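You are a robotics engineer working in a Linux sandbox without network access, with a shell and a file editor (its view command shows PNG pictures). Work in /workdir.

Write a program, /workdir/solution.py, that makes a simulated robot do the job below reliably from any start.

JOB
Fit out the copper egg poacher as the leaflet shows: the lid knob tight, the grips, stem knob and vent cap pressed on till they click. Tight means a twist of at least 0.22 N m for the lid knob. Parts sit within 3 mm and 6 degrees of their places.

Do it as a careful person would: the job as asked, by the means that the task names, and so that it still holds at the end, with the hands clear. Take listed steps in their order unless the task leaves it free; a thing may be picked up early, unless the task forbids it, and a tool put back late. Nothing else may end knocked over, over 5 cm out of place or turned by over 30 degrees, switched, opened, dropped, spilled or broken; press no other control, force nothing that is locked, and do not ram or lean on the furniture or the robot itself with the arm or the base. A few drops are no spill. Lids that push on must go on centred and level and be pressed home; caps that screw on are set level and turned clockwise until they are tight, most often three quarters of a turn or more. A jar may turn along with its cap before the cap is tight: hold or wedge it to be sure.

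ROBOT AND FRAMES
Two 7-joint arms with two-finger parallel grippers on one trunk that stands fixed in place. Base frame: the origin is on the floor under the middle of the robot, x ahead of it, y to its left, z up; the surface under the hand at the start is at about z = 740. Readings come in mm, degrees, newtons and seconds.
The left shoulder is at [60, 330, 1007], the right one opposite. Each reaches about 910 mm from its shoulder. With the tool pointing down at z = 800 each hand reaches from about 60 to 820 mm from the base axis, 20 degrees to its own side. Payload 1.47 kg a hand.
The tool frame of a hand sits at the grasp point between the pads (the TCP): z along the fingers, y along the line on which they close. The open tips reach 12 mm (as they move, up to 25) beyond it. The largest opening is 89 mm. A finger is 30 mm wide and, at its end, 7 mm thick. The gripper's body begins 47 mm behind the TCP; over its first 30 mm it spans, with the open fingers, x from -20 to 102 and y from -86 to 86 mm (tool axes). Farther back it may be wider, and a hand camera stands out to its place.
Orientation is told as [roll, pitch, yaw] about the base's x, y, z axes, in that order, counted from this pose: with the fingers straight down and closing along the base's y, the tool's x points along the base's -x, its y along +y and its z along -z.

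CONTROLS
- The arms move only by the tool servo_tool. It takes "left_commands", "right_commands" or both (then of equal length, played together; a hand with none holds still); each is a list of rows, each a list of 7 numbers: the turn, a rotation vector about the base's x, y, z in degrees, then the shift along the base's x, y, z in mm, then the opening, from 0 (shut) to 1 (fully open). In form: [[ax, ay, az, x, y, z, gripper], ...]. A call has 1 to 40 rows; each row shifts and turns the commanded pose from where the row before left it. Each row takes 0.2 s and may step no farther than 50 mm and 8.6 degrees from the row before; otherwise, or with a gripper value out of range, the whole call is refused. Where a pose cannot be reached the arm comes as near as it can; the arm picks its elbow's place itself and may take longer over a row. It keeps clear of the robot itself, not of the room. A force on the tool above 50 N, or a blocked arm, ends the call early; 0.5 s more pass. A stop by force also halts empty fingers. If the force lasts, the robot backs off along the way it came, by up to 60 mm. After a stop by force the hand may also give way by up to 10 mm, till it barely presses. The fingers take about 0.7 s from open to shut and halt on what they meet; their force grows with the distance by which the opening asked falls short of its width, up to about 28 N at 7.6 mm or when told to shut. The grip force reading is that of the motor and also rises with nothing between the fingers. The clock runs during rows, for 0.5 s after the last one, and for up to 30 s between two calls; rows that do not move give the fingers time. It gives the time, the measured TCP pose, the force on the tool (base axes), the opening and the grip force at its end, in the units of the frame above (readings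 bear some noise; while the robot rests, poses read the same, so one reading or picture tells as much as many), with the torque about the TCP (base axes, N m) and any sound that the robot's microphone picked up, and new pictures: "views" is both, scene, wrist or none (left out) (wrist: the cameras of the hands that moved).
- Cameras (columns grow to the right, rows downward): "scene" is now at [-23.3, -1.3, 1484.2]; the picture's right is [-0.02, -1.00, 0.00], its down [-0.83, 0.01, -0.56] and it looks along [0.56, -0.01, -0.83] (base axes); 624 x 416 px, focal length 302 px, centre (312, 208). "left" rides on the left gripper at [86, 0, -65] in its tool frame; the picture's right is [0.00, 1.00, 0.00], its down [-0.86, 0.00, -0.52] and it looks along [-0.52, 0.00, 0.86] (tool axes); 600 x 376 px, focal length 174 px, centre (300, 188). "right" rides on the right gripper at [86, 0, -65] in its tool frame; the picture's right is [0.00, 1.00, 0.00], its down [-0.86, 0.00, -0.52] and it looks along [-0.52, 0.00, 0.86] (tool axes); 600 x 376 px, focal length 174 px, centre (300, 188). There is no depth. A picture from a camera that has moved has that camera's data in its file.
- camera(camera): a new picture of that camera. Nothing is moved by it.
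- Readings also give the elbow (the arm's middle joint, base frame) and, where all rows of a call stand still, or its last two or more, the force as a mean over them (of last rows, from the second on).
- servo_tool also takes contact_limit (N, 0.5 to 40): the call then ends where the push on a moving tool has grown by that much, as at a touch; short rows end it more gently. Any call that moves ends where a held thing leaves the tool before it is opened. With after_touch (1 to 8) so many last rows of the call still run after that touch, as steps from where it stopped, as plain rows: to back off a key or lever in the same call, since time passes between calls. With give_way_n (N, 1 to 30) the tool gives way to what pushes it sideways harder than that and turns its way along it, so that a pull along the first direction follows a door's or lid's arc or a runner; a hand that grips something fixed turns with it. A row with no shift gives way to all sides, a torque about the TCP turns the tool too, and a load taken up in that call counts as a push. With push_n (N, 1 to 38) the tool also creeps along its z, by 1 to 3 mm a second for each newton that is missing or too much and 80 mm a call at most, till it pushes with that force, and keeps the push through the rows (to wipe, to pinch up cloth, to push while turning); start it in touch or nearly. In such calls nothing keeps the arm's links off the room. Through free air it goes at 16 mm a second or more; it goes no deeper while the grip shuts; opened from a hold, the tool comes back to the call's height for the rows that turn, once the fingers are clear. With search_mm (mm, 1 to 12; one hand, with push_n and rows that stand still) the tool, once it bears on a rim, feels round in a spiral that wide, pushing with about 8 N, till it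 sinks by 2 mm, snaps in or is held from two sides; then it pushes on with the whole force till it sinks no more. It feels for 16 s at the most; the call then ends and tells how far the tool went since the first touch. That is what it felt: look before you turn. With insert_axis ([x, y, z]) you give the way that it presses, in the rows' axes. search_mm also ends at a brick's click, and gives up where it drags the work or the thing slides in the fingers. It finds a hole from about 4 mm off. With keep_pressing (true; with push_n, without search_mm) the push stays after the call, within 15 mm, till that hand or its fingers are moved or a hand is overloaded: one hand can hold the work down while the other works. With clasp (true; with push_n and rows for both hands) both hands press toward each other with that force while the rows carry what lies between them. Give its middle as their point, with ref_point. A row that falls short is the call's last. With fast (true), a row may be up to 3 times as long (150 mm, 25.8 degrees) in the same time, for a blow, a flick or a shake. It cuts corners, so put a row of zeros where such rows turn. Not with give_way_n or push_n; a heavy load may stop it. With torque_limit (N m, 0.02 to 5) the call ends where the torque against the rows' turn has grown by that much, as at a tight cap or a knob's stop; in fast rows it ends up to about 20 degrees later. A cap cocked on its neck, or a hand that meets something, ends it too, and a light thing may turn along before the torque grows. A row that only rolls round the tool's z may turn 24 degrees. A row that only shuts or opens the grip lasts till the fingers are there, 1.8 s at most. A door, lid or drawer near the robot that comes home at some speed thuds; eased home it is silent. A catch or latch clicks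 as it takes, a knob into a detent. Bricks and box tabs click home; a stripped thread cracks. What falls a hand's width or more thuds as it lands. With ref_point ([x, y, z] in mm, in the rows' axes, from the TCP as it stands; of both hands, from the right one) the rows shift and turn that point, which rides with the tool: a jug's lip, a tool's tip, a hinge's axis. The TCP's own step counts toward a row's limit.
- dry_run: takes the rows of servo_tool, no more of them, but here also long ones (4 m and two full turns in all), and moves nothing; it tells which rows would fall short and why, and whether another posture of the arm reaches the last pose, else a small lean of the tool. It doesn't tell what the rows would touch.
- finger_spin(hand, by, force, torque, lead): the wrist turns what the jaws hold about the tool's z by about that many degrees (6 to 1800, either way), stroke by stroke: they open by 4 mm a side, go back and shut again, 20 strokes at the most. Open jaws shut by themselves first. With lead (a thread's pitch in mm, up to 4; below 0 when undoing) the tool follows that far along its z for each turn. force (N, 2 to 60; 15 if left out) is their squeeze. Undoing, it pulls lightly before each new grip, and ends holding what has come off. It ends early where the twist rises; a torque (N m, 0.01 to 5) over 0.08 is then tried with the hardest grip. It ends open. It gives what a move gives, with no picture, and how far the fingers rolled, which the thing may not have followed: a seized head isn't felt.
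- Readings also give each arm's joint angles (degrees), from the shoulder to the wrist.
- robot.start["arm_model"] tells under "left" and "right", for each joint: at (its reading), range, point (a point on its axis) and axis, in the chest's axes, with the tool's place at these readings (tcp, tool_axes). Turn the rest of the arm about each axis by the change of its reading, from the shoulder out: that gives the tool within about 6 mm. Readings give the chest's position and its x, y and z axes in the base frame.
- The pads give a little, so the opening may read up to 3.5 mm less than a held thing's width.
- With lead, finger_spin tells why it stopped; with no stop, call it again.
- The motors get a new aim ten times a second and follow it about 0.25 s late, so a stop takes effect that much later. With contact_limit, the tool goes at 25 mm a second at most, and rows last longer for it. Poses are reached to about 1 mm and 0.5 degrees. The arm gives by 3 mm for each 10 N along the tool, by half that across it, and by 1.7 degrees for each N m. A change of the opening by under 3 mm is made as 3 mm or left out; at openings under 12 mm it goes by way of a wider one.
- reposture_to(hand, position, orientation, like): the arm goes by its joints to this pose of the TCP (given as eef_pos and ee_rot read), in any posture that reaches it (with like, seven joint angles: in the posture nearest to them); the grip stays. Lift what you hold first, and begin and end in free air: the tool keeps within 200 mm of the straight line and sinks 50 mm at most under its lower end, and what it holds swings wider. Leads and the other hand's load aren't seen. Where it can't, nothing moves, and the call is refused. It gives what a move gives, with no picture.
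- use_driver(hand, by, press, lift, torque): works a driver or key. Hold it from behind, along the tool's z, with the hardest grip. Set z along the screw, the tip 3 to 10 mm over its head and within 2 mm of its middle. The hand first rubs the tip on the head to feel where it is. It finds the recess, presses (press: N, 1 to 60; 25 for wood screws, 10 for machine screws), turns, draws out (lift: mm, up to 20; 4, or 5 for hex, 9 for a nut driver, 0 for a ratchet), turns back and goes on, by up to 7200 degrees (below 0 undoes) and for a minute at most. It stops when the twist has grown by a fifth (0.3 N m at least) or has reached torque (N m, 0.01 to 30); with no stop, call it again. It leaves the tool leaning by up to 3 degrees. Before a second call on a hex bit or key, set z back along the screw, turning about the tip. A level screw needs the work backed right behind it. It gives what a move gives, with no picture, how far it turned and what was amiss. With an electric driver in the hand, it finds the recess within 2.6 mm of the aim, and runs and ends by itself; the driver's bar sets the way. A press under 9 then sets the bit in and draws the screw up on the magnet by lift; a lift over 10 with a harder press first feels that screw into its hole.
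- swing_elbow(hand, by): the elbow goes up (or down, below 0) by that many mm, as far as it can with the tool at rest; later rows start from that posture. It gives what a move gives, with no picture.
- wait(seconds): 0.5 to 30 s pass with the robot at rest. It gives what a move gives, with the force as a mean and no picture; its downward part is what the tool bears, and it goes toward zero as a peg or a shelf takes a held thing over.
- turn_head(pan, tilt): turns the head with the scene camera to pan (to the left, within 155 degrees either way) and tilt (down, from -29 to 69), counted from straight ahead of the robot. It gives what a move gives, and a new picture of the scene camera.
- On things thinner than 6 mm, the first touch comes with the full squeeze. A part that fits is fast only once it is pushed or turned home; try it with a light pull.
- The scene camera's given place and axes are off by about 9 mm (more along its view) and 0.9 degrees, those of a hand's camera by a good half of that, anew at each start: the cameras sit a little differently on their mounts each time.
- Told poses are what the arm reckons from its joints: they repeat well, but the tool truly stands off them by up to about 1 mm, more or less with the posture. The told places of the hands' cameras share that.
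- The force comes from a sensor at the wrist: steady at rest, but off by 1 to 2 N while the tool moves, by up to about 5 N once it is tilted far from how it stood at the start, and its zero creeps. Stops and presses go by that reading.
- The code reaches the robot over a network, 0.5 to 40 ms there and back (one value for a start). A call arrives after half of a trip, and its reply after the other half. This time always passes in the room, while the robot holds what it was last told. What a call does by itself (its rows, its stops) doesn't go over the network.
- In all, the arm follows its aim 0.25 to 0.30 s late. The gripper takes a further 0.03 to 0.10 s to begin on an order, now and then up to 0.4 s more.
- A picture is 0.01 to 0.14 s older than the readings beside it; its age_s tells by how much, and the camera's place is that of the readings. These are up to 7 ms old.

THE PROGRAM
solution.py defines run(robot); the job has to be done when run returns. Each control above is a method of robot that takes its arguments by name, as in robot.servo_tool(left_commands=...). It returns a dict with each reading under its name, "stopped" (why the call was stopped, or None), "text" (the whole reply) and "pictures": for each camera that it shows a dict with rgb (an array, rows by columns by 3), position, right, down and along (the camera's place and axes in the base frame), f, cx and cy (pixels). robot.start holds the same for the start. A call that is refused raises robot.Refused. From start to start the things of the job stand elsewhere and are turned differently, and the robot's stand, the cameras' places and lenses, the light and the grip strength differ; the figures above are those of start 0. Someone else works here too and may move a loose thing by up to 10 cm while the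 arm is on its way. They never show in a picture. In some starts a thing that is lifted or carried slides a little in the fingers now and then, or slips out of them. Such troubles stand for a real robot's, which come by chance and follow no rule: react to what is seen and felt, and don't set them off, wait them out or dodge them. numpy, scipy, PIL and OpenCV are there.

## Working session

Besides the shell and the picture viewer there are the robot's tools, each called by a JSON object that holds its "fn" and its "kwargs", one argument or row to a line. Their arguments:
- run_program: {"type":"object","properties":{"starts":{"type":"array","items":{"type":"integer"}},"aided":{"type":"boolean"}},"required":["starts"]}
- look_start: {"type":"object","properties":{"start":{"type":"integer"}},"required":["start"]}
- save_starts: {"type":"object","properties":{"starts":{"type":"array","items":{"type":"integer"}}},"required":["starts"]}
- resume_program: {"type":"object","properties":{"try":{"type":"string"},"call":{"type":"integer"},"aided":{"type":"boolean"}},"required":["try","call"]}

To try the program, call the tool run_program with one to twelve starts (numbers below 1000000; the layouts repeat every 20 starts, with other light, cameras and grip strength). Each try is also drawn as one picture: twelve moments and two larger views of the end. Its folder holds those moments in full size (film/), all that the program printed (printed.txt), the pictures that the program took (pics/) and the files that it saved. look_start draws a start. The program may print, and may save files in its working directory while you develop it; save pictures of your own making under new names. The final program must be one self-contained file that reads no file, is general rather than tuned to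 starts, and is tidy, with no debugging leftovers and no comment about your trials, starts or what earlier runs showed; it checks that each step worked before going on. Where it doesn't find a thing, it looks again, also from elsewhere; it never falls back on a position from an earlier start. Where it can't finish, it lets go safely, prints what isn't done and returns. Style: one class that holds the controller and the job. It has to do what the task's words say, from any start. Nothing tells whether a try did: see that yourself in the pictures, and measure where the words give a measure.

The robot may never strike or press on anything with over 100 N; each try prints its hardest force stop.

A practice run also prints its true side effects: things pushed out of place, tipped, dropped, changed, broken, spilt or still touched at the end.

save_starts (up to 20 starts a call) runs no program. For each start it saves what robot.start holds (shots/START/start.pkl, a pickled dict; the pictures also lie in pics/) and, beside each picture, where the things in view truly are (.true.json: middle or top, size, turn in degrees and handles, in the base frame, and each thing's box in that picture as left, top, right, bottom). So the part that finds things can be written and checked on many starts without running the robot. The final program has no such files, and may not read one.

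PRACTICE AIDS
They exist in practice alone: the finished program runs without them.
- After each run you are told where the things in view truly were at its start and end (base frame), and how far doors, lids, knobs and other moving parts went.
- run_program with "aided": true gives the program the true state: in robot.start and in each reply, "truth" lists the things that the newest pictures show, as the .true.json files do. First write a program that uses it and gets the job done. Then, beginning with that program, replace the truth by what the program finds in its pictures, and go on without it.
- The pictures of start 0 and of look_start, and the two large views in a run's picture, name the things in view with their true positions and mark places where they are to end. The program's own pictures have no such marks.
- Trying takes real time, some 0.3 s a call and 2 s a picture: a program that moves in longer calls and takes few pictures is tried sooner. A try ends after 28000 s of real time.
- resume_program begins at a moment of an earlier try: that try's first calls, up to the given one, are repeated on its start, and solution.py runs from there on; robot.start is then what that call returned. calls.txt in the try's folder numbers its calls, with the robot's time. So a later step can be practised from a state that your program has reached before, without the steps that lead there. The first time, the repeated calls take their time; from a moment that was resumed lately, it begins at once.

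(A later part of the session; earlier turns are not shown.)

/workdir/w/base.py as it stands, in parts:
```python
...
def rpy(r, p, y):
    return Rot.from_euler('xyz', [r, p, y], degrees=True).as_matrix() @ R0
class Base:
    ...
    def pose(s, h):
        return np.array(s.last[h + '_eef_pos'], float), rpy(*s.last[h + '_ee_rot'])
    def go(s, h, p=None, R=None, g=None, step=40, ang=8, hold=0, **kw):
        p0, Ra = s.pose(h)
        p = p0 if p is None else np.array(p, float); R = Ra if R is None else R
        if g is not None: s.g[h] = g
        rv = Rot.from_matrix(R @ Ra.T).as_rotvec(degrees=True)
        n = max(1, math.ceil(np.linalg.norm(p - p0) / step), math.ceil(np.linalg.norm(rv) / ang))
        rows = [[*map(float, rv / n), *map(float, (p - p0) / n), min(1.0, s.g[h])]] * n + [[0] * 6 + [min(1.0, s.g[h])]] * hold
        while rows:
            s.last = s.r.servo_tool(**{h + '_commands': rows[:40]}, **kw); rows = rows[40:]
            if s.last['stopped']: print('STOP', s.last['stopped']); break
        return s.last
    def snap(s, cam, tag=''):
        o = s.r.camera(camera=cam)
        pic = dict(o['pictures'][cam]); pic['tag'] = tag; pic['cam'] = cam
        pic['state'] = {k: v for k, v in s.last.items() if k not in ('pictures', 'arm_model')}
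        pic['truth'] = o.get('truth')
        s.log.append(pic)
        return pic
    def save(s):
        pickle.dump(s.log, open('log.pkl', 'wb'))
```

View /workdir/w/a.png

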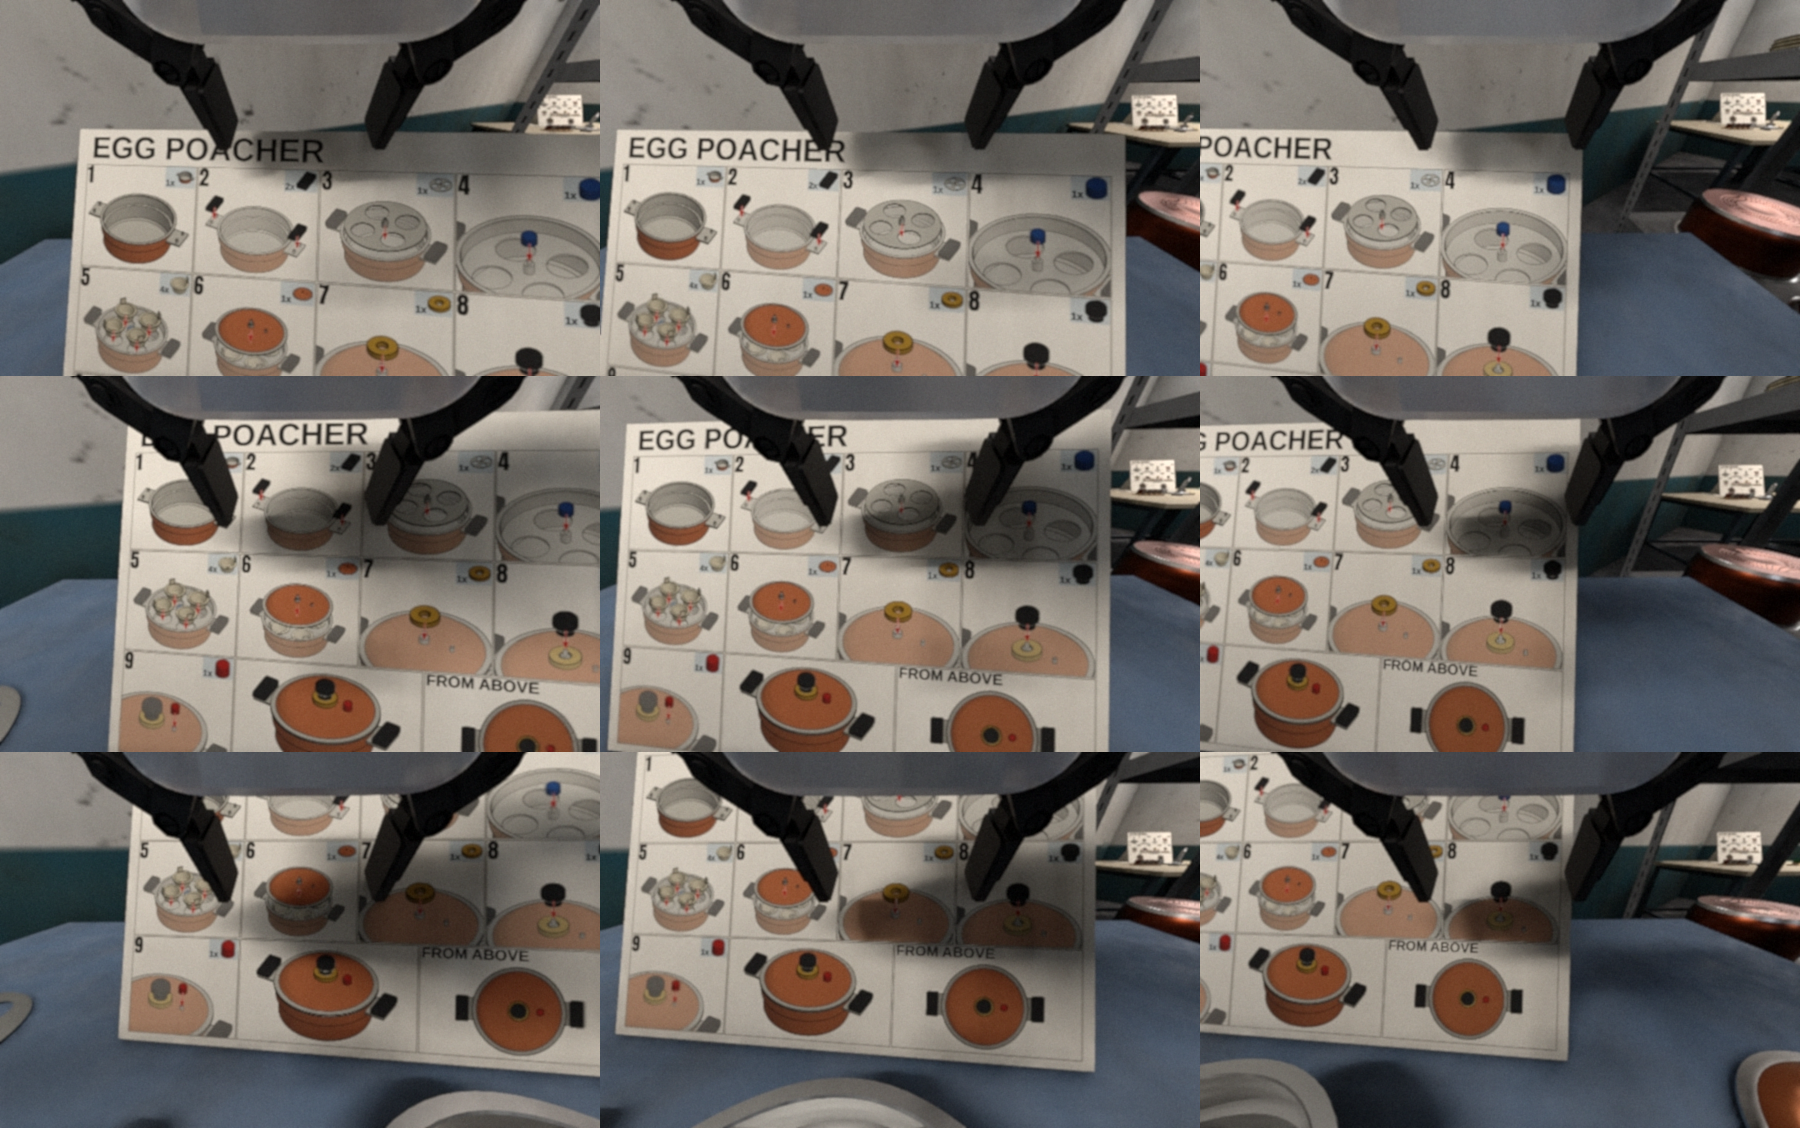

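```bash
cd /workdir && python3 -c "
import pickle,cv2,numpy as np
for i in range(20):
    s=pickle.load(open(f'shots/{i}/start.pkl','rb'))
    out=[]
    for c in ('scene','left','right'):
        p=s['pictures'][c]; g=cv2.cvtColor(p['rgb'],cv2.COLOR_RGB2GRAY).astype(np.float32)
        a=cv2.GaussianBlur(g,(0,0),0.7); b=cv2.GaussianBlur(g,(0,0),2.0)
        ga=np.hypot(cv2.Sobel(a,5,1,0),cv2.Sobel(a,5,0,1)); gb=np.hypot(cv2.Sobel(b,5,1,0),cv2.Sobel(b,5,0,1))
        out.append('%s f%.0f sharp %.2f mean %d noise %.1f'%(c,p['f'],np.percentile(ga,99.5)/np.percentile(gb,99.5),g.mean(),np.median(np.abs(g-cv2.medianBlur(g,3)))+np.mean(np.clip(np.abs(g-cv2.medianBlur(g,3)),0,5))))
    print(i,' | '.join(out))
"
```

```text
0 scene f302 sharp 1.93 mean 110 noise 2.1 | left f174 sharp 2.00 mean 85 noise 0.8 | right f174 sharp 1.59 mean 92 noise 1.9
1 scene f260 sharp 2.00 mean 125 noise 2.4 | left f174 sharp 2.00 mean 73 noise 1.9 | right f174 sharp 2.09 mean 75 noise 2.0
2 scene f312 sharp 2.17 mean 102 noise 2.2 | left f174 sharp 1.88 mean 79 noise 0.6 | right f174 sharp 1.74 mean 100 noise 2.3
3 scene f262 sharp 2.10 mean 112 noise 2.6 | left f174 sharp 1.94 mean 73 noise 2.3 | right f174 sharp 1.75 mean 85 noise 0.7
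4 scene f275 sharp 2.24 mean 102 noise 1.0 | left f174 sharp 2.09 mean 76 noise 0.7 | right f174 sharp 2.11 mean 84 noise 2.3
5 scene f259 sharp 2.18 mean 86 noise 2.7 | left f174 sharp 1.72 mean 90 noise 0.8 | right f174 sharp 1.83 mean 74 noise 0.7
6 scene f322 sharp 1.96 mean 95 noise 0.7 | left f174 sharp 1.97 mean 86 noise 0.7 | right f174 sharp 1.90 mean 88 noise 2.5
7 scene f234 sharp 2.20 mean 105 noise 2.0 | left f174 sharp 1.89 mean 72 noise 0.6 | right f174 sharp 1.90 mean 80 noise 0.8
8 scene f235 sharp 1.87 mean 113 noise 0.8 | left f174 sharp 1.77 mean 82 noise 0.5 | right f174 sharp 2.06 mean 87 noise 0.7
9 scene f250 sharp 2.01 mean 110 noise 0.9 | left f174 sharp 2.10 mean 62 noise 0.7 | right f174 sharp 1.80 mean 63 noise 0.7
10 scene f241 sharp 2.02 mean 86 noise 2.0 | left f174 sharp 1.92 mean 92 noise 2.2 | right f174 sharp 1.78 mean 85 noise 2.4
11 scene f235 sharp 2.07 mean 94 noise 2.0 | left f174 sharp 2.26 mean 81 noise 1.9 | right f174 sharp 1.96 mean 83 noise 0.7
12 scene f274 sharp 2.01 mean 96 noise 0.7 | left f174 sharp 2.01 mean 63 noise 2.2 | right f174 sharp 1.88 mean 78 noise 2.4
13 scene f274 sharp 1.88 mean 98 noise 0.6 | left f174 sharp 1.73 mean 82 noise 1.9 | right f174 sharp 2.11 mean 70 noise 2.5
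14 scene f305 sharp 1.92 mean 58 noise 2.0 | left f174 sharp 1.92 mean 92 noise 2.0 | right f174 sharp 1.85 mean 74 noise 1.8
15 scene f302 sharp 2.27 mean 106 noise 2.3 | left f174 sharp 1.85 mean 83 noise 1.9 | right f174 sharp 2.13 mean 72 noise 2.6
16 scene f322 sharp 2.10 mean 105 noise 2.2 | left f174 sharp 1.86 mean 98 noise 1.9 | right f174 sharp 1.93 mean 98 noise 0.8
17 scene f238 sharp 1.97 mean 115 noise 0.8 | left f174 sharp 2.02 mean 102 noise 0.8 | right f174 sharp 1.73 mean 91 noise 2.1
18 scene f237 sharp 1.95 mean 98 noise 0.8 | left f174 sharp 2.16 mean 111 noise 1.9 | right f174 sharp 1.71 mean 100 noise 0.6
19 scene f306 sharp 1.99 mean 94 noise 0.8 | left f174 sharp 1.94 mean 78 noise 0.7 | right f174 sharp 2.03 mean 79 noise 0.7
```

```bash
cd /workdir && cat w/base.py > solution.py; cat >> solution.py <<'EOF'
CAM = np.array([86, 0, -65.])
def run(robot):
    b = Base(robot)
    T = {}
    for t in robot.start['truth']: T.setdefault(t['name'], []).append(np.array(t['centre']))
    b.go('right', [400, -300, 1050])
    # leaflet
    n = np.array([-0.83, 0, 0.56]); up = np.array([0.56, 0, 0.83])
    c = np.array([719, 92, 873.])
    R = rpy(0, -55, 0)
    for v in (90, 5, -60):
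        for u in (150, 50, -50, -150):
            cam = c + up * v + np.array([0, u, 0]) + n * 100 - np.array([1,0,0]) * u * 0.035
            p = cam - R @ CAM
            b.go('left', p, R, 1.0)
            print(p, b.last['left_eef_pos'], b.last['left_joint angles'])
            b.snap('left', f'leaf{u},{v}')
    b.go('left', [480, 200, 1000], rpy(0,0,0))
    def view(h, tgt, dist, pitch, yaw, tag):
        R = rpy(0, pitch, yaw)
        d = R @ np.array([-0.2, 0, 0.98])
        p = np.array(tgt) - d * dist - R @ CAM
        cur = b.pose(h)[0]
        b.go(h, [cur[0], cur[1], max(cur[2], 900)])
        b.go(h, [p[0], p[1], max(p[2], 900)], R)
        b.go(h, p, R)
        print(tag, p.round(), b.last[h + '_eef_pos'], b.last[h + '_joint angles'])
        b.snap(h, tag)
    pan = T['copper pan'][0]
    view('left', pan + [0, 0, 33], 170, 0, 0, 'pan')
    view('left', pan + [-13, 105, 33], 100, 0, 0, 'lug')
    view('left', T['cup rack'][0], 150, 0, 0, 'rack')
    view('left', T['cup rack'][0], 110, -30, 0, 'rack2')
    view('left', [354, 333, 775], 100, 0, 0, 'cup')
    view('left', [354, 333, 775], 100, -30, 0, 'cup2')
    view('left', [321, 263, 750], 115, 0, 0, 'stem')
    view('left', [272, 154, 750], 100, 0, 0, 'grip')
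    b.go('left', [350, 350, 950])
    view('right', T['copper lid'][0], 150, 0, 0, 'lid')
    view('right', T['copper lid'][0], 115, -30, 0, 'lid2')
    view('right', T['brass knob collar'][0], 100, 0, 0, 'collar')
    view('right', T['lid knob'][0], 100, 0, 0, 'knob')
    view('right', T['vent cap'][0], 100, 0, 0, 'vent')
    b.save()
EOF
```

```text
(no output)
```

{"fn": "run_program", "kwargs": {
  "starts": [4],
  "aided": true
}}

```text
start 4: the program ran to its end; ended at 73 s after 79 calls; force stops 21, the hardest at 86 N; side effects: pan stem on the floor; pan cup0 on the floor; pan is still touched; pan grip0 is still touched; pan grip1 is still touched; pan rack is still touched; picture: runs/003_start4/film.png
truly, at the start (base frame, mm): copper pan middle [438.0, 90.0, 773.0], turned -83.0 degrees; cup rack middle [504.0, 347.0, 752.0], turned 78.0 degrees; egg cup middle [260.0, 481.0, 761.0], turned -19.0 degrees; egg cup middle [250.0, 394.0, 761.0], turned -7.0 degrees; egg cup middle [305.0, 578.0, 761.0], turned 100.0 degrees; egg cup middle [354.0, 333.0, 761.0], turned 104.0 degrees; copper lid middle [468.0, -185.0, 762.0], turned 157.0 degrees; brass knob collar middle [289.0, -150.0, 744.0], turned -89.0 degrees; side grip middle [252.0, 257.0, 747.0], turned -164.0 degrees; side grip middle [272.0, 154.0, 747.0], turned 165.0 degrees; stem knob middle [321.0, 263.0, 747.0], turned 117.0 degrees; lid knob middle [317.0, -377.0, 753.0], turned 93.0 degrees; vent cap middle [224.0, -232.0, 747.0], turned 39.0 degrees; leaflet middle [727.0, 92.0, 873.0], turned -88.0 degrees
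truly, at the end (base frame, mm): copper pan middle [85.0, 26.0, 773.0], turned -47.0 degrees; cup rack middle [108.0, 467.0, 752.0], turned 141.0 degrees; egg cup middle [162.0, 360.0, 761.0], turned 101.0 degrees; egg cup middle [229.0, 591.0, 761.0], turned 67.0 degrees; egg cup middle [160.0, 300.0, 766.0], turned 86.0 degrees; copper lid middle [437.0, -200.0, 762.0], turned 154.0 degrees; brass knob collar middle [289.0, -150.0, 744.0], turned -89.0 degrees; side grip middle [144.0, 241.0, 747.0], turned -162.0 degrees; side grip middle [140.0, 179.0, 747.0], turned 157.0 degrees; lid knob middle [317.0, -377.0, 753.0], turned 93.0 degrees; vent cap middle [224.0, -232.0, 747.0], turned 39.0 degrees; leaflet middle [268.0, 297.0, 876.0], turned -94.0 degrees
ssed its limit at 68 N (the readings are from after the stop); the commanded pose is now the measured one
STOP stopped in row 3 (left hand): the force on the tool passed its limit at 86 N (the readings are from after the stop); the commanded pose is now the measured one
rack2 [538. 347. 821.] [539.6, 301.0, 968.7] [104.8, -85.2, -63.4, 129.2, -86.8, 94.8, -124.8]
STOP stopped in row 4 (left hand): the force on the tool passed its limit at 59 N (the readings are from after the stop); the commanded pose is now the measured one
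STOP stopped in row 3 (left hand): the force on the tool passed its limit at 59 N (the readings are from after the stop); the commanded pose is now the measured one
cup [420. 333. 808.] [485.9, 318.0, 963.5] [101.8, -84.3, -60.8, 129.4, -75.2, 102.3, -125.0]
STOP stopped in row 3 (left hand): the force on the tool passed its limit at 76 N (the readings are from after the stop); the commanded pose is now the measured one
STOP stopped in row 3 (left hand): the force on the tool passed its limit at 58 N (the readings are from after the stop); the commanded pose is now the measured one
cup2 [395. 333. 837.] [458.7, 330.1, 969.0] [93.5, -88.4, -56.6, 140.4, -78.7, 100.4, -124.0]
STOP stopped in row 4 (left hand): the force on the tool passed its limit at 70 N (the readings are from after the stop); the commanded pose is now the measured one
STOP stopped in row 3 (left hand): the force on the tool passed its limit at 54 N (the readings are from after the stop); the commanded pose is now the measured one
stem [384. 263. 798.] [434.2, 307.2, 960.3] [96.7, -86.7, -57.4, 137.7, -70.1, 102.7, -119.6]
STOP stopped in row 3 (left hand): the force on the tool passed its limit at 50 N (the readings are from after the stop); the commanded pose is now the measured one
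grip [338. 154. 783.] [345.3, 150.2, 884.9] [118.6, -79.8, -70.0, 141.2, -63.3, 93.7, -98.0]
lid [ 524. -185.  844.] [524.3, -184.3, 845.0] [32.4, 13.1, -15.4, 122.8, 4.9, 44.7, -166.1]
lid2 [ 499. -185.  835.] [498.8, -184.8, 835.3] [22.2, 3.5, -9.4, 145.2, -70.8, 6.3, -97.9]
collar [ 355. -150.  777.] [355.3, -150.6, 776.7] [44.8, 0.2, -13.5, 154.2, 0.0, 26.0, -148.4]
knob [ 383. -377.  786.] [382.4, -377.7, 785.6] [50.6, -9.9, -62.4, 157.6, -18.8, 28.4, -175.1]
STOP stopped in row 5 (right hand): the arm was blocked (forearm on something outside); the commanded pose is now the measured one
vent [ 290. -232.  780.] [290.2, -232.1, 780.0] [44.6, -20.3, -27.9, 172.3, -20.7, 27.4, -143.0]
```

```bash
cd /workdir && cut -c1-170 runs/003_start4/printed.txt | head -30
```

```text
[ 783.7224564   242.         1036.86460745] [784.5, 242.1, 1037.2] [137.5, -39.4, -117.5, 94.5, -91.0, 28.7, -112.3]
[ 787.2224564   142.         1036.86460745] [786.1, 142.3, 1037.1] [151.2, -42.8, -117.9, 88.5, -94.2, 38.8, -106.6]
[ 790.7224564    42.         1036.86460745] [790.8, 41.9, 1036.9] [168.5, -49.0, -120.8, 75.9, -95.2, 48.1, -106.5]
[ 794.2224564   -58.         1036.86460745] [793.5, -27.5, 1036.4] [175.3, -73.4, -90.0, 64.7, -124.3, 71.1, -113.3]
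STOP stopped in row 8 (left hand): the force on the tool passed its limit at 53 N (the readings are from after the stop); the commanded pose is now the measured one
[736.1224564  242.         966.31460745] [735.6, 215.3, 1011.2] [124.1, -74.1, -83.2, 110.2, -123.5, 60.3, -110.4]
[739.6224564  142.         966.31460745] [741.0, 142.9, 996.0] [136.6, -72.7, -86.0, 104.3, -123.9, 66.2, -106.9]
STOP stopped in row 2 (left hand): the force on the tool passed its limit at 50 N (the readings are from after the stop); the commanded pose is now the measured one
[743.1224564   42.         966.31460745] [746.9, 138.2, 991.4] [138.8, -71.9, -87.1, 101.9, -122.3, 66.7, -107.3]
[746.6224564  -58.         966.31460745] [747.1, -54.4, 990.7] [172.6, -73.7, -92.3, 77.0, -126.4, 74.0, -103.4]
STOP stopped in row 4 (left hand): the force on the tool passed its limit at 61 N (the readings are from after the stop); the commanded pose is now the measured one
[699.7224564  242.         912.36460745] [730.8, 1.6, 991.4] [160.3, -71.9, -89.8, 90.5, -124.5, 74.7, -101.8]
STOP stopped in row 4 (left hand): the force on the tool passed its limit at 72 N (the readings are from after the stop); the commanded pose is now the measured one
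[703.2224564  142.         912.36460745] [710.5, 58.2, 990.7] [147.5, -71.0, -86.9, 102.8, -123.4, 73.0, -101.4]
STOP stopped in row 3 (left hand): the force on the tool passed its limit at 75 N (the readings are from after the stop); the commanded pose is now the measured one
[706.7224564   42.         912.36460745] [712.3, 51.1, 991.7] [148.0, -69.9, -88.1, 102.8, -124.4, 71.4, -100.0]
STOP stopped in row 4 (left hand): the force on the tool passed its limit at 76 N (the readings are from after the stop); the commanded pose is now the measured one
[710.2224564  -58.         912.36460745] [717.0, 3.6, 991.4] [157.6, -71.0, -89.2, 94.9, -124.4, 74.8, -100.6]
STOP stopped in row 3 (left hand): the force on the tool passed its limit at 67 N (the readings are from after the stop); the commanded pose is now the measured one
STOP stopped in row 3 (left hand): the force on the tool passed its limit at 65 N (the readings are from after the stop); the commanded pose is now the measured one
pan [490.  90. 908.] [494.6, 141.3, 997.6] [133.9, -71.9, -66.0, 108.3, -65.8, 104.2, -109.9]
STOP stopped in row 3 (left hand): the force on the tool passed its limit at 56 N (the readings are from after the stop); the commanded pose is now the measured one
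STOP stopped in row 3 (left hand): the force on the tool passed its limit at 55 N (the readings are from after the stop); the commanded pose is now the measured one
lug [491. 195. 839.] [494.5, 148.7, 998.2] [132.3, -72.3, -65.3, 109.9, -66.7, 104.0, -109.7]
STOP stopped in row 4 (left hand): the force on the tool passed its limit at 55 N (the readings are from after the stop); the commanded pose is now the measured one
STOP stopped in row 3 (left hand): the force on the tool passed its limit at 64 N (the readings are from after the stop); the commanded pose is now the measured one
rack [560. 347. 834.] [536.8, 253.6, 960.7] [122.5, -77.8, -68.1, 108.6, -71.2, 106.1, -122.6]
STOP stopped in row 4 (left hand): the force on the tool passed its limit at 68 N (the readings are from after the stop); the commanded pose is now the measured one
STOP stopped in row 3 (left hand): the force on the tool passed its limit at 86 N (the readings are from after the stop); the commanded pose is now the measured one
rack2 [538. 347. 821.] [539.6, 301.0, 968.7] [104.8, -85.2, -63.4, 129.2, -86.8, 94.8, -124.8]
```

View /workdir/runs/003_start4/film.png

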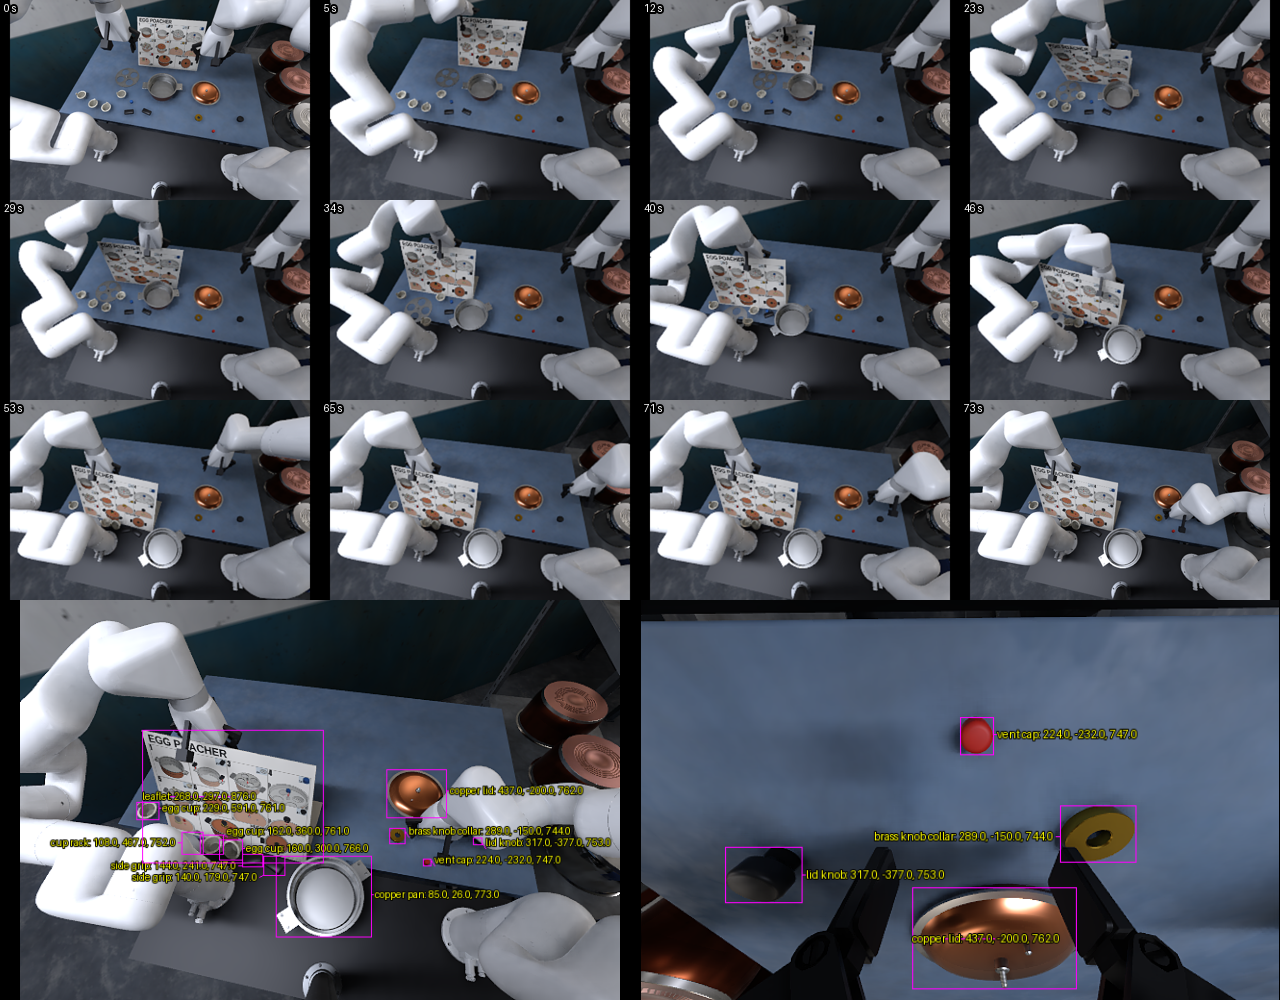

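```bash
cd /workdir && cat > w/show.py <<'EOF'
import pickle,cv2,numpy as np,sys
def load(run): return pickle.load(open(f'runs/{run}/log.pkl','rb'))
def proj(p,X):
    d=np.asarray(X,float)-np.array(p['position']); z=d@np.array(p['along'])
    return np.stack([p['cx']+p['f']*(d@np.array(p['right']))/z, p['cy']+p['f']*(d@np.array(p['down']))/z],-1)
def crop(p,c,w,h,k,rot=True,gain=1.0):
    M=np.array([[k,0,w/2-k*c[0]],[0,k,h/2-k*c[1]]],float)
    im=cv2.warpAffine(p['rgb'][...,::-1].copy(),M,(w,h),flags=cv2.INTER_CUBIC)
    im=np.clip(im*gain,0,255).astype(np.uint8)
    if rot: im=cv2.rotate(im,cv2.ROTATE_180)
    cv2.putText(im,str(p.get('tag','')),(3,14),0,0.5,(0,255,255),1)
    return im
def grid(ims,n,fn='w/a.png'):
    ims=list(ims)
    while len(ims)%n: ims.append(np.zeros_like(ims[0]))
    cv2.imwrite(fn,np.vstack([np.hstack(ims[i:i+n]) for i in range(0,len(ims),n)]))
EOF
python3 -c "
import sys; sys.path.insert(0,'w')
from show import *
L={p['tag']:p for p in load('003_start4')}
ims=[crop(L['lid'],(300,125),600,500,2.2),crop(L['lid2'],(300,125),600,500,3),crop(L['collar'],(300,125),600,500,5,gain=1.3),crop(L['knob'],(300,125),600,500,5,gain=1.6),crop(L['vent'],(300,125),600,500,5),crop(L['leaf50,90'],(300,100),600,500,1.5)]
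grid(ims,3)
"
```

```text
(no output)
```

View /workdir/w/a.png

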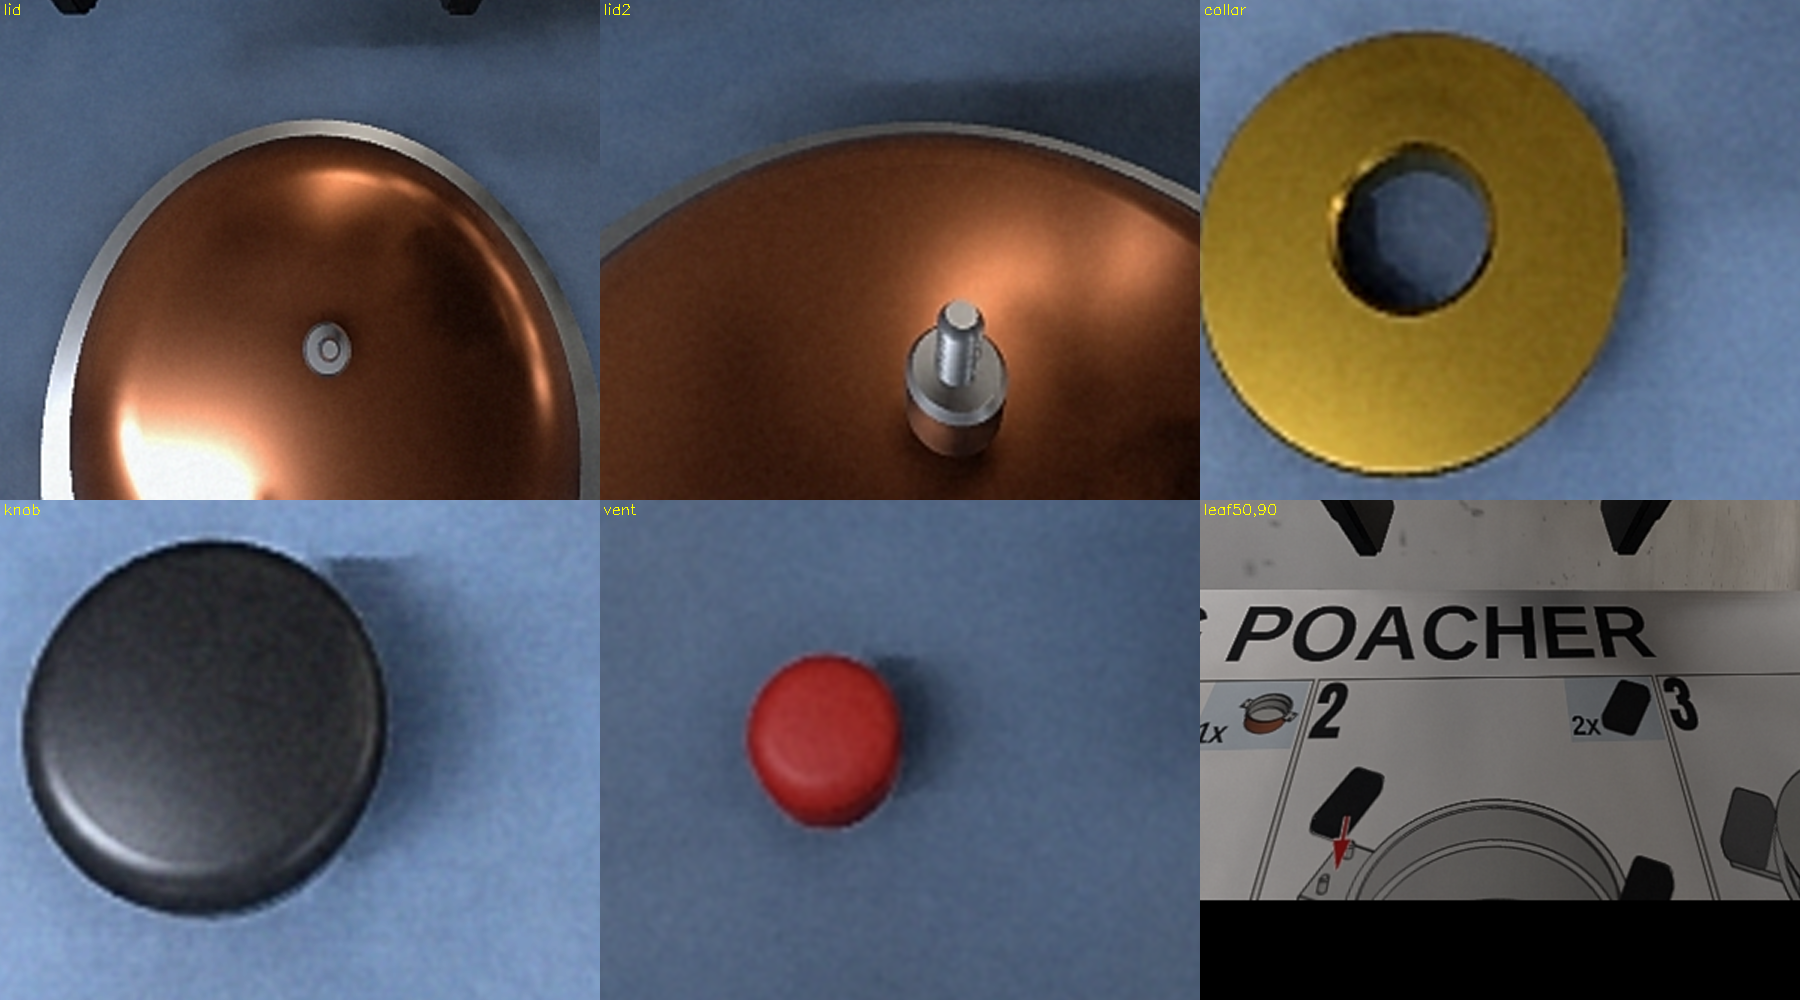

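```bash
cd /workdir && python3 -c "
import sys; sys.path.insert(0,'w')
from show import *
L=load('002_start0')
sift=cv2.SIFT_create()
def ray(p,uv):
    d=np.outer((uv[:,0]-p['cx'])/p['f'],p['right'])+np.outer((uv[:,1]-p['cy'])/p['f'],p['down'])+np.array(p['along']); return d/np.linalg.norm(d,axis=1)[:,None]
P=[]
for a,b in ((4,5),(5,6),(8,9),(9,10),(1,5),(5,9)):
    k1,d1=sift.detectAndCompute(L[a]['rgb'],None);k2,d2=sift.detectAndCompute(L[b]['rgb'],None)
    m=[x for x,y in cv2.BFMatcher().knnMatch(d1,d2,k=2) if x.distance<0.6*y.distance]
    r1=ray(L[a],np.array([k1[x.queryIdx].pt for x in m]));r2=ray(L[b],np.array([k2[x.trainIdx].pt for x in m]))
    o1=np.array(L[a]['position']);o2=np.array(L[b]['position'])
    for u,v in zip(r1,r2):
        t=np.linalg.lstsq(np.c_[u,-v],o2-o1,rcond=None)[0]
        if np.linalg.norm(o1+t[0]*u-o2-t[1]*v)<2 and 80<t[0]<400: P.append(o1+t[0]*u)
P=np.array(P)
for it in range(5):
    c=P.mean(0); n=np.linalg.svd(P-c)[2][2]; r=(P-c)@n; P=P[abs(r)<2*r.std()]
print(len(P),c,n,r.std(),(np.array([720,-20,873])-c)@n)
"
```

```text
569 [706.660029    36.28397378 864.4994093 ] [ 0.86230345 -0.07478823 -0.50083877] 0.8179312768404593 11.45505654476876
```

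```bash
cd /workdir && sed -i "s/print('STOP', s.last\['stopped'\]); break/s.save(); raise RuntimeError(s.last['stopped'])/" w/base.py && cat w/base.py > solution.py; cat >> solution.py <<'EOF'
CAM = np.array([86, 0, -65.])
def run(robot):
    b = Base(robot)
    T = {}
    for t in robot.start['truth']: T.setdefault(t['name'], []).append(np.array(t['centre']))
    b.go('right', [400, -300, 1050])
    def view(h, tgt, dist, pitch, yaw, tag):
        R = rpy(0, pitch, yaw)
        d = R @ np.array([-0.2, 0, 0.98])
        p = np.array(tgt) - d * dist - R @ CAM
        cur = b.pose(h)[0]
        b.go(h, [cur[0], cur[1], max(cur[2], 900)])
        b.go(h, [p[0], p[1], max(p[2], 900)], R)
        b.go(h, p, R, hold=1)
        print(tag, p.round(), b.last[h + '_eef_pos'], b.last[h + '_joint angles'])
        b.snap(h, tag)
    pan = T['copper pan'][0]
    view('left', pan + [0, 0, 33], 170, 0, 0, 'pan')
    view('left', pan + [0, 0, 33], 170, -25, 0, 'pan2')
    view('left', pan + [-13, 105, 33], 100, 0, 0, 'lug')
    view('left', pan + [-13, 105, 33], 100, -25, 0, 'lug2')
    view('left', T['cup rack'][0], 150, 0, 0, 'rack')
    view('left', T['cup rack'][0], 110, -30, 0, 'rack2')
    view('left', [354, 333, 775], 110, 0, 0, 'cup')
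    view('left', [354, 333, 775], 110, -30, 0, 'cup2')
    view('left', [321, 263, 750], 125, 0, 0, 'stem')
    view('left', [272, 154, 750], 105, 0, 0, 'grip')
    b.go('left', [350, 200, 950])
    n = np.array([-0.866, -0.03, 0.5]); up = np.array([0.5, 0.017, 0.866]); lf = np.array([-0.035, 1, 0])
    c = np.array([727, 92, 873.]) + n * 11.5
    def leaf(h, u, v, dist, pitch):
        R = rpy(0, pitch, 2)
        p = c + up * v + lf * u + n * dist - R @ CAM
        b.go(h, p + n * 50, R, 1.0)
        b.go(h, p, R, 1.0, hold=1)
        print(p, b.last[h + '_eef_pos'], b.last[h + '_ee_rot'], b.last[h + '_joint angles'])
        b.snap(h, f'leaf{u},{v}')
        b.go(h, p + n * 50)
    for u, v in ((150, 40), (50, 40), (-50, 40), (50, -45), (150, -45)):
        leaf('left', u, v, 88, -68)
    leaf('left', 30, -100, 105, -58)
    leaf('left', -80, -100, 105, -58)
    b.save()
EOF
```

```text
(no output)
```

{"fn": "run_program", "kwargs": {
  "starts": [4],
  "aided": true
}}

```text
start 4: the program crashed; ended at 39 s after 40 calls; force stops 1, the hardest at 50 N; side effects: pan is still touched; picture: runs/004_start4/film.png
truly, at the start (base frame, mm): copper pan middle [438.0, 90.0, 773.0], turned -83.0 degrees; cup rack middle [504.0, 347.0, 752.0], turned 78.0 degrees; egg cup middle [260.0, 481.0, 761.0], turned -19.0 degrees; egg cup middle [250.0, 394.0, 761.0], turned -7.0 degrees; egg cup middle [305.0, 578.0, 761.0], turned 100.0 degrees; egg cup middle [354.0, 333.0, 761.0], turned 104.0 degrees; copper lid middle [468.0, -185.0, 762.0], turned 157.0 degrees; brass knob collar middle [289.0, -150.0, 744.0], turned -89.0 degrees; side grip middle [252.0, 257.0, 747.0], turned -164.0 degrees; side grip middle [272.0, 154.0, 747.0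], turned 165.0 degrees; stem knob middle [321.0, 263.0, 747.0], turned 117.0 degrees; lid knob middle [317.0, -377.0, 753.0], turned 93.0 degrees; vent cap middle [224.0, -232.0, 747.0], turned 39.0 degrees; leaflet middle [727.0, 92.0, 873.0], turned -88.0 degrees
truly, at the end (base frame, mm): copper pan middle [436.0, 91.0, 773.0], turned -83.0 degrees; cup rack middle [504.0, 347.0, 752.0], turned 78.0 degrees; egg cup middle [260.0, 481.0, 761.0], turned -19.0 degrees; egg cup middle [250.0, 394.0, 761.0], turned -7.0 degrees; egg cup middle [305.0, 578.0, 761.0], turned 100.0 degrees; egg cup middle [354.0, 333.0, 761.0], turned 104.0 degrees; copper lid middle [468.0, -185.0, 762.0], turned 157.0 degrees; brass knob collar middle [289.0, -150.0, 744.0], turned -89.0 degrees; side grip middle [252.0, 257.0, 747.0], turned -164.0 degrees; side grip middle [272.0, 154.0, 747.0], turned 165.0 degrees; stem knob middle [321.0, 263.0, 747.0], turned 117.0 degrees; lid knob middle [317.0, -377.0, 753.0], turned 93.0 degrees; vent cap middle [224.0, -232.0, 747.0], turned 39.0 degrees; leaflet middle [727.0, 92.0, 873.0], turned -88.0 degrees
pan [490.  90. 908.] [489.8, 90.1, 907.0] [141.6, -24.8, -105.6, 116.4, -28.0, 59.7, -130.5]
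pan2 [442.  90. 920.] [443.1, 89.7, 920.9] [94.4, -18.8, -56.4, 141.1, -51.7, 40.2, -105.1]
lug [491. 195. 839.] [490.9, 195.5, 838.4] [125.9, -26.8, -105.8, 128.8, -35.1, 49.4, -136.7]
lug2 [471. 195. 864.] [471.6, 195.0, 863.7] [78.6, -13.8, -63.1, 149.6, -58.2, 21.3, -114.0]
rack [560. 347. 834.] [559.6, 347.3, 833.7] [116.6, -36.5, -112.3, 117.9, -42.8, 54.7, -152.1]
rack2 [538. 347. 821.] [538.5, 346.3, 821.5] [120.8, -16.3, -134.0, 139.6, -86.7, 2.9, -111.6]
cup [418. 333. 818.] [419.0, 333.7, 817.5] [78.0, -25.6, -81.3, 148.3, -38.8, 43.1, -152.1]
cup2 [388. 333. 844.] [388.4, 333.0, 843.9] [38.7, -38.4, -60.2, 170.4, -89.5, 21.1, -120.1]
stem [382. 263. 808.] [382.5, 264.3, 807.2] [73.5, -19.4, -66.3, 155.8, -31.2, 36.2, -145.7]
Traceback (most recent call last):
  File "solution.py", line 60, in run
    view('left', [272, 154, 750], 105, 0, 0, 'grip')
    ~~~~^^^^^^^^^^^^^^^^^^^^^^^^^^^^^^^^^^^^^^^^^^^^
  File "solution.py", line 47, in view
    b.go(h, p, R, hold=1)
    ~~~~^^^^^^^^^^^^^^^^^
  File "solution.py", line 23, in go
    if s.last['stopped']: s.save(); raise RuntimeError(s.last['stopped'])
                                    ^^^^^^^^^^^^^^^^^^^^^^^^^^^^^^^^^^^^^
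RuntimeError: stopped in row 4 (left hand): the force on the tool passed its limit at 50 N (the readings are from after the stop); the commanded pose is now the measured one
```

```bash
cd /workdir && python3 -c "
import sys; sys.path.insert(0,'w')
from show import *
L={p['tag']:p for p in load('004_start4')}
ims=[crop(L['pan'],(300,115),600,500,1.9),crop(L['pan2'],(300,115),600,500,1.9),crop(L['lug2'],(300,125),600,500,4),crop(L['rack'],(300,110),600,500,2.1),crop(L['rack2'],(300,110),600,500,2.1),crop(L['lug'],(300,125),600,500,4),crop(L['cup'],(300,125),600,500,3.5),crop(L['cup2'],(300,125),600,500,3.5),crop(L['stem'],(300,150),600,500,1.3)]
grid(ims,3)
"
```

```text
(no output)
```

View /workdir/w/a.png

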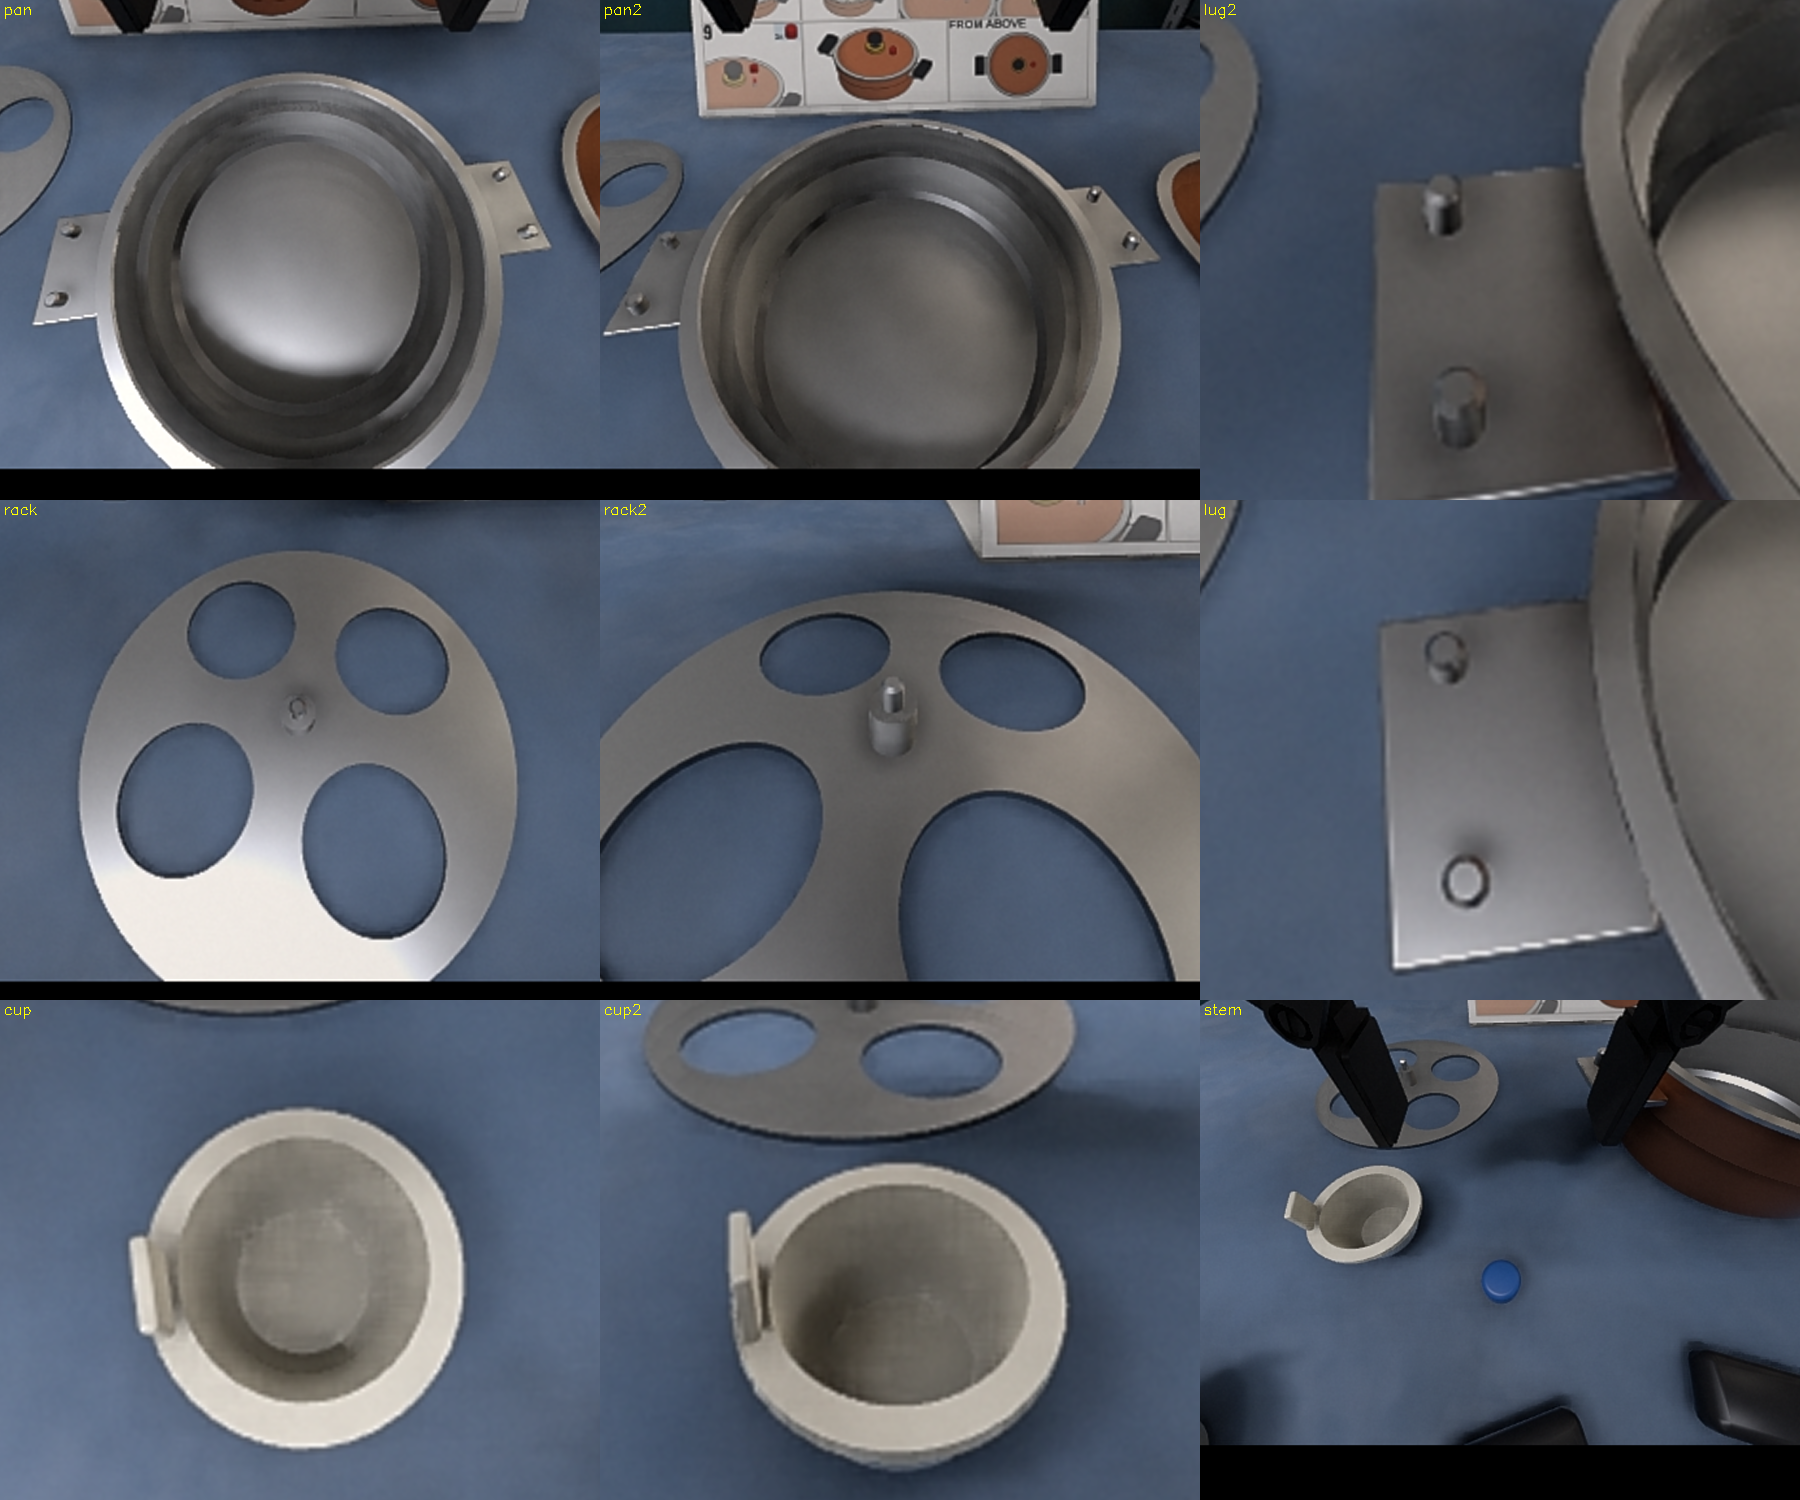

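```bash
cd /workdir && python3 - <<'EOF'
s=open('solution.py').read()
import re
s='\n'.join(l for l in s.split('\n') if not l.startswith("    view('left'"))
s=s.replace("b.go('left', [350, 200, 950])","b.go('left', [420, 240, 1000])")
open('solution.py','w').write(s)
EOF
```

```text
(no output)
```

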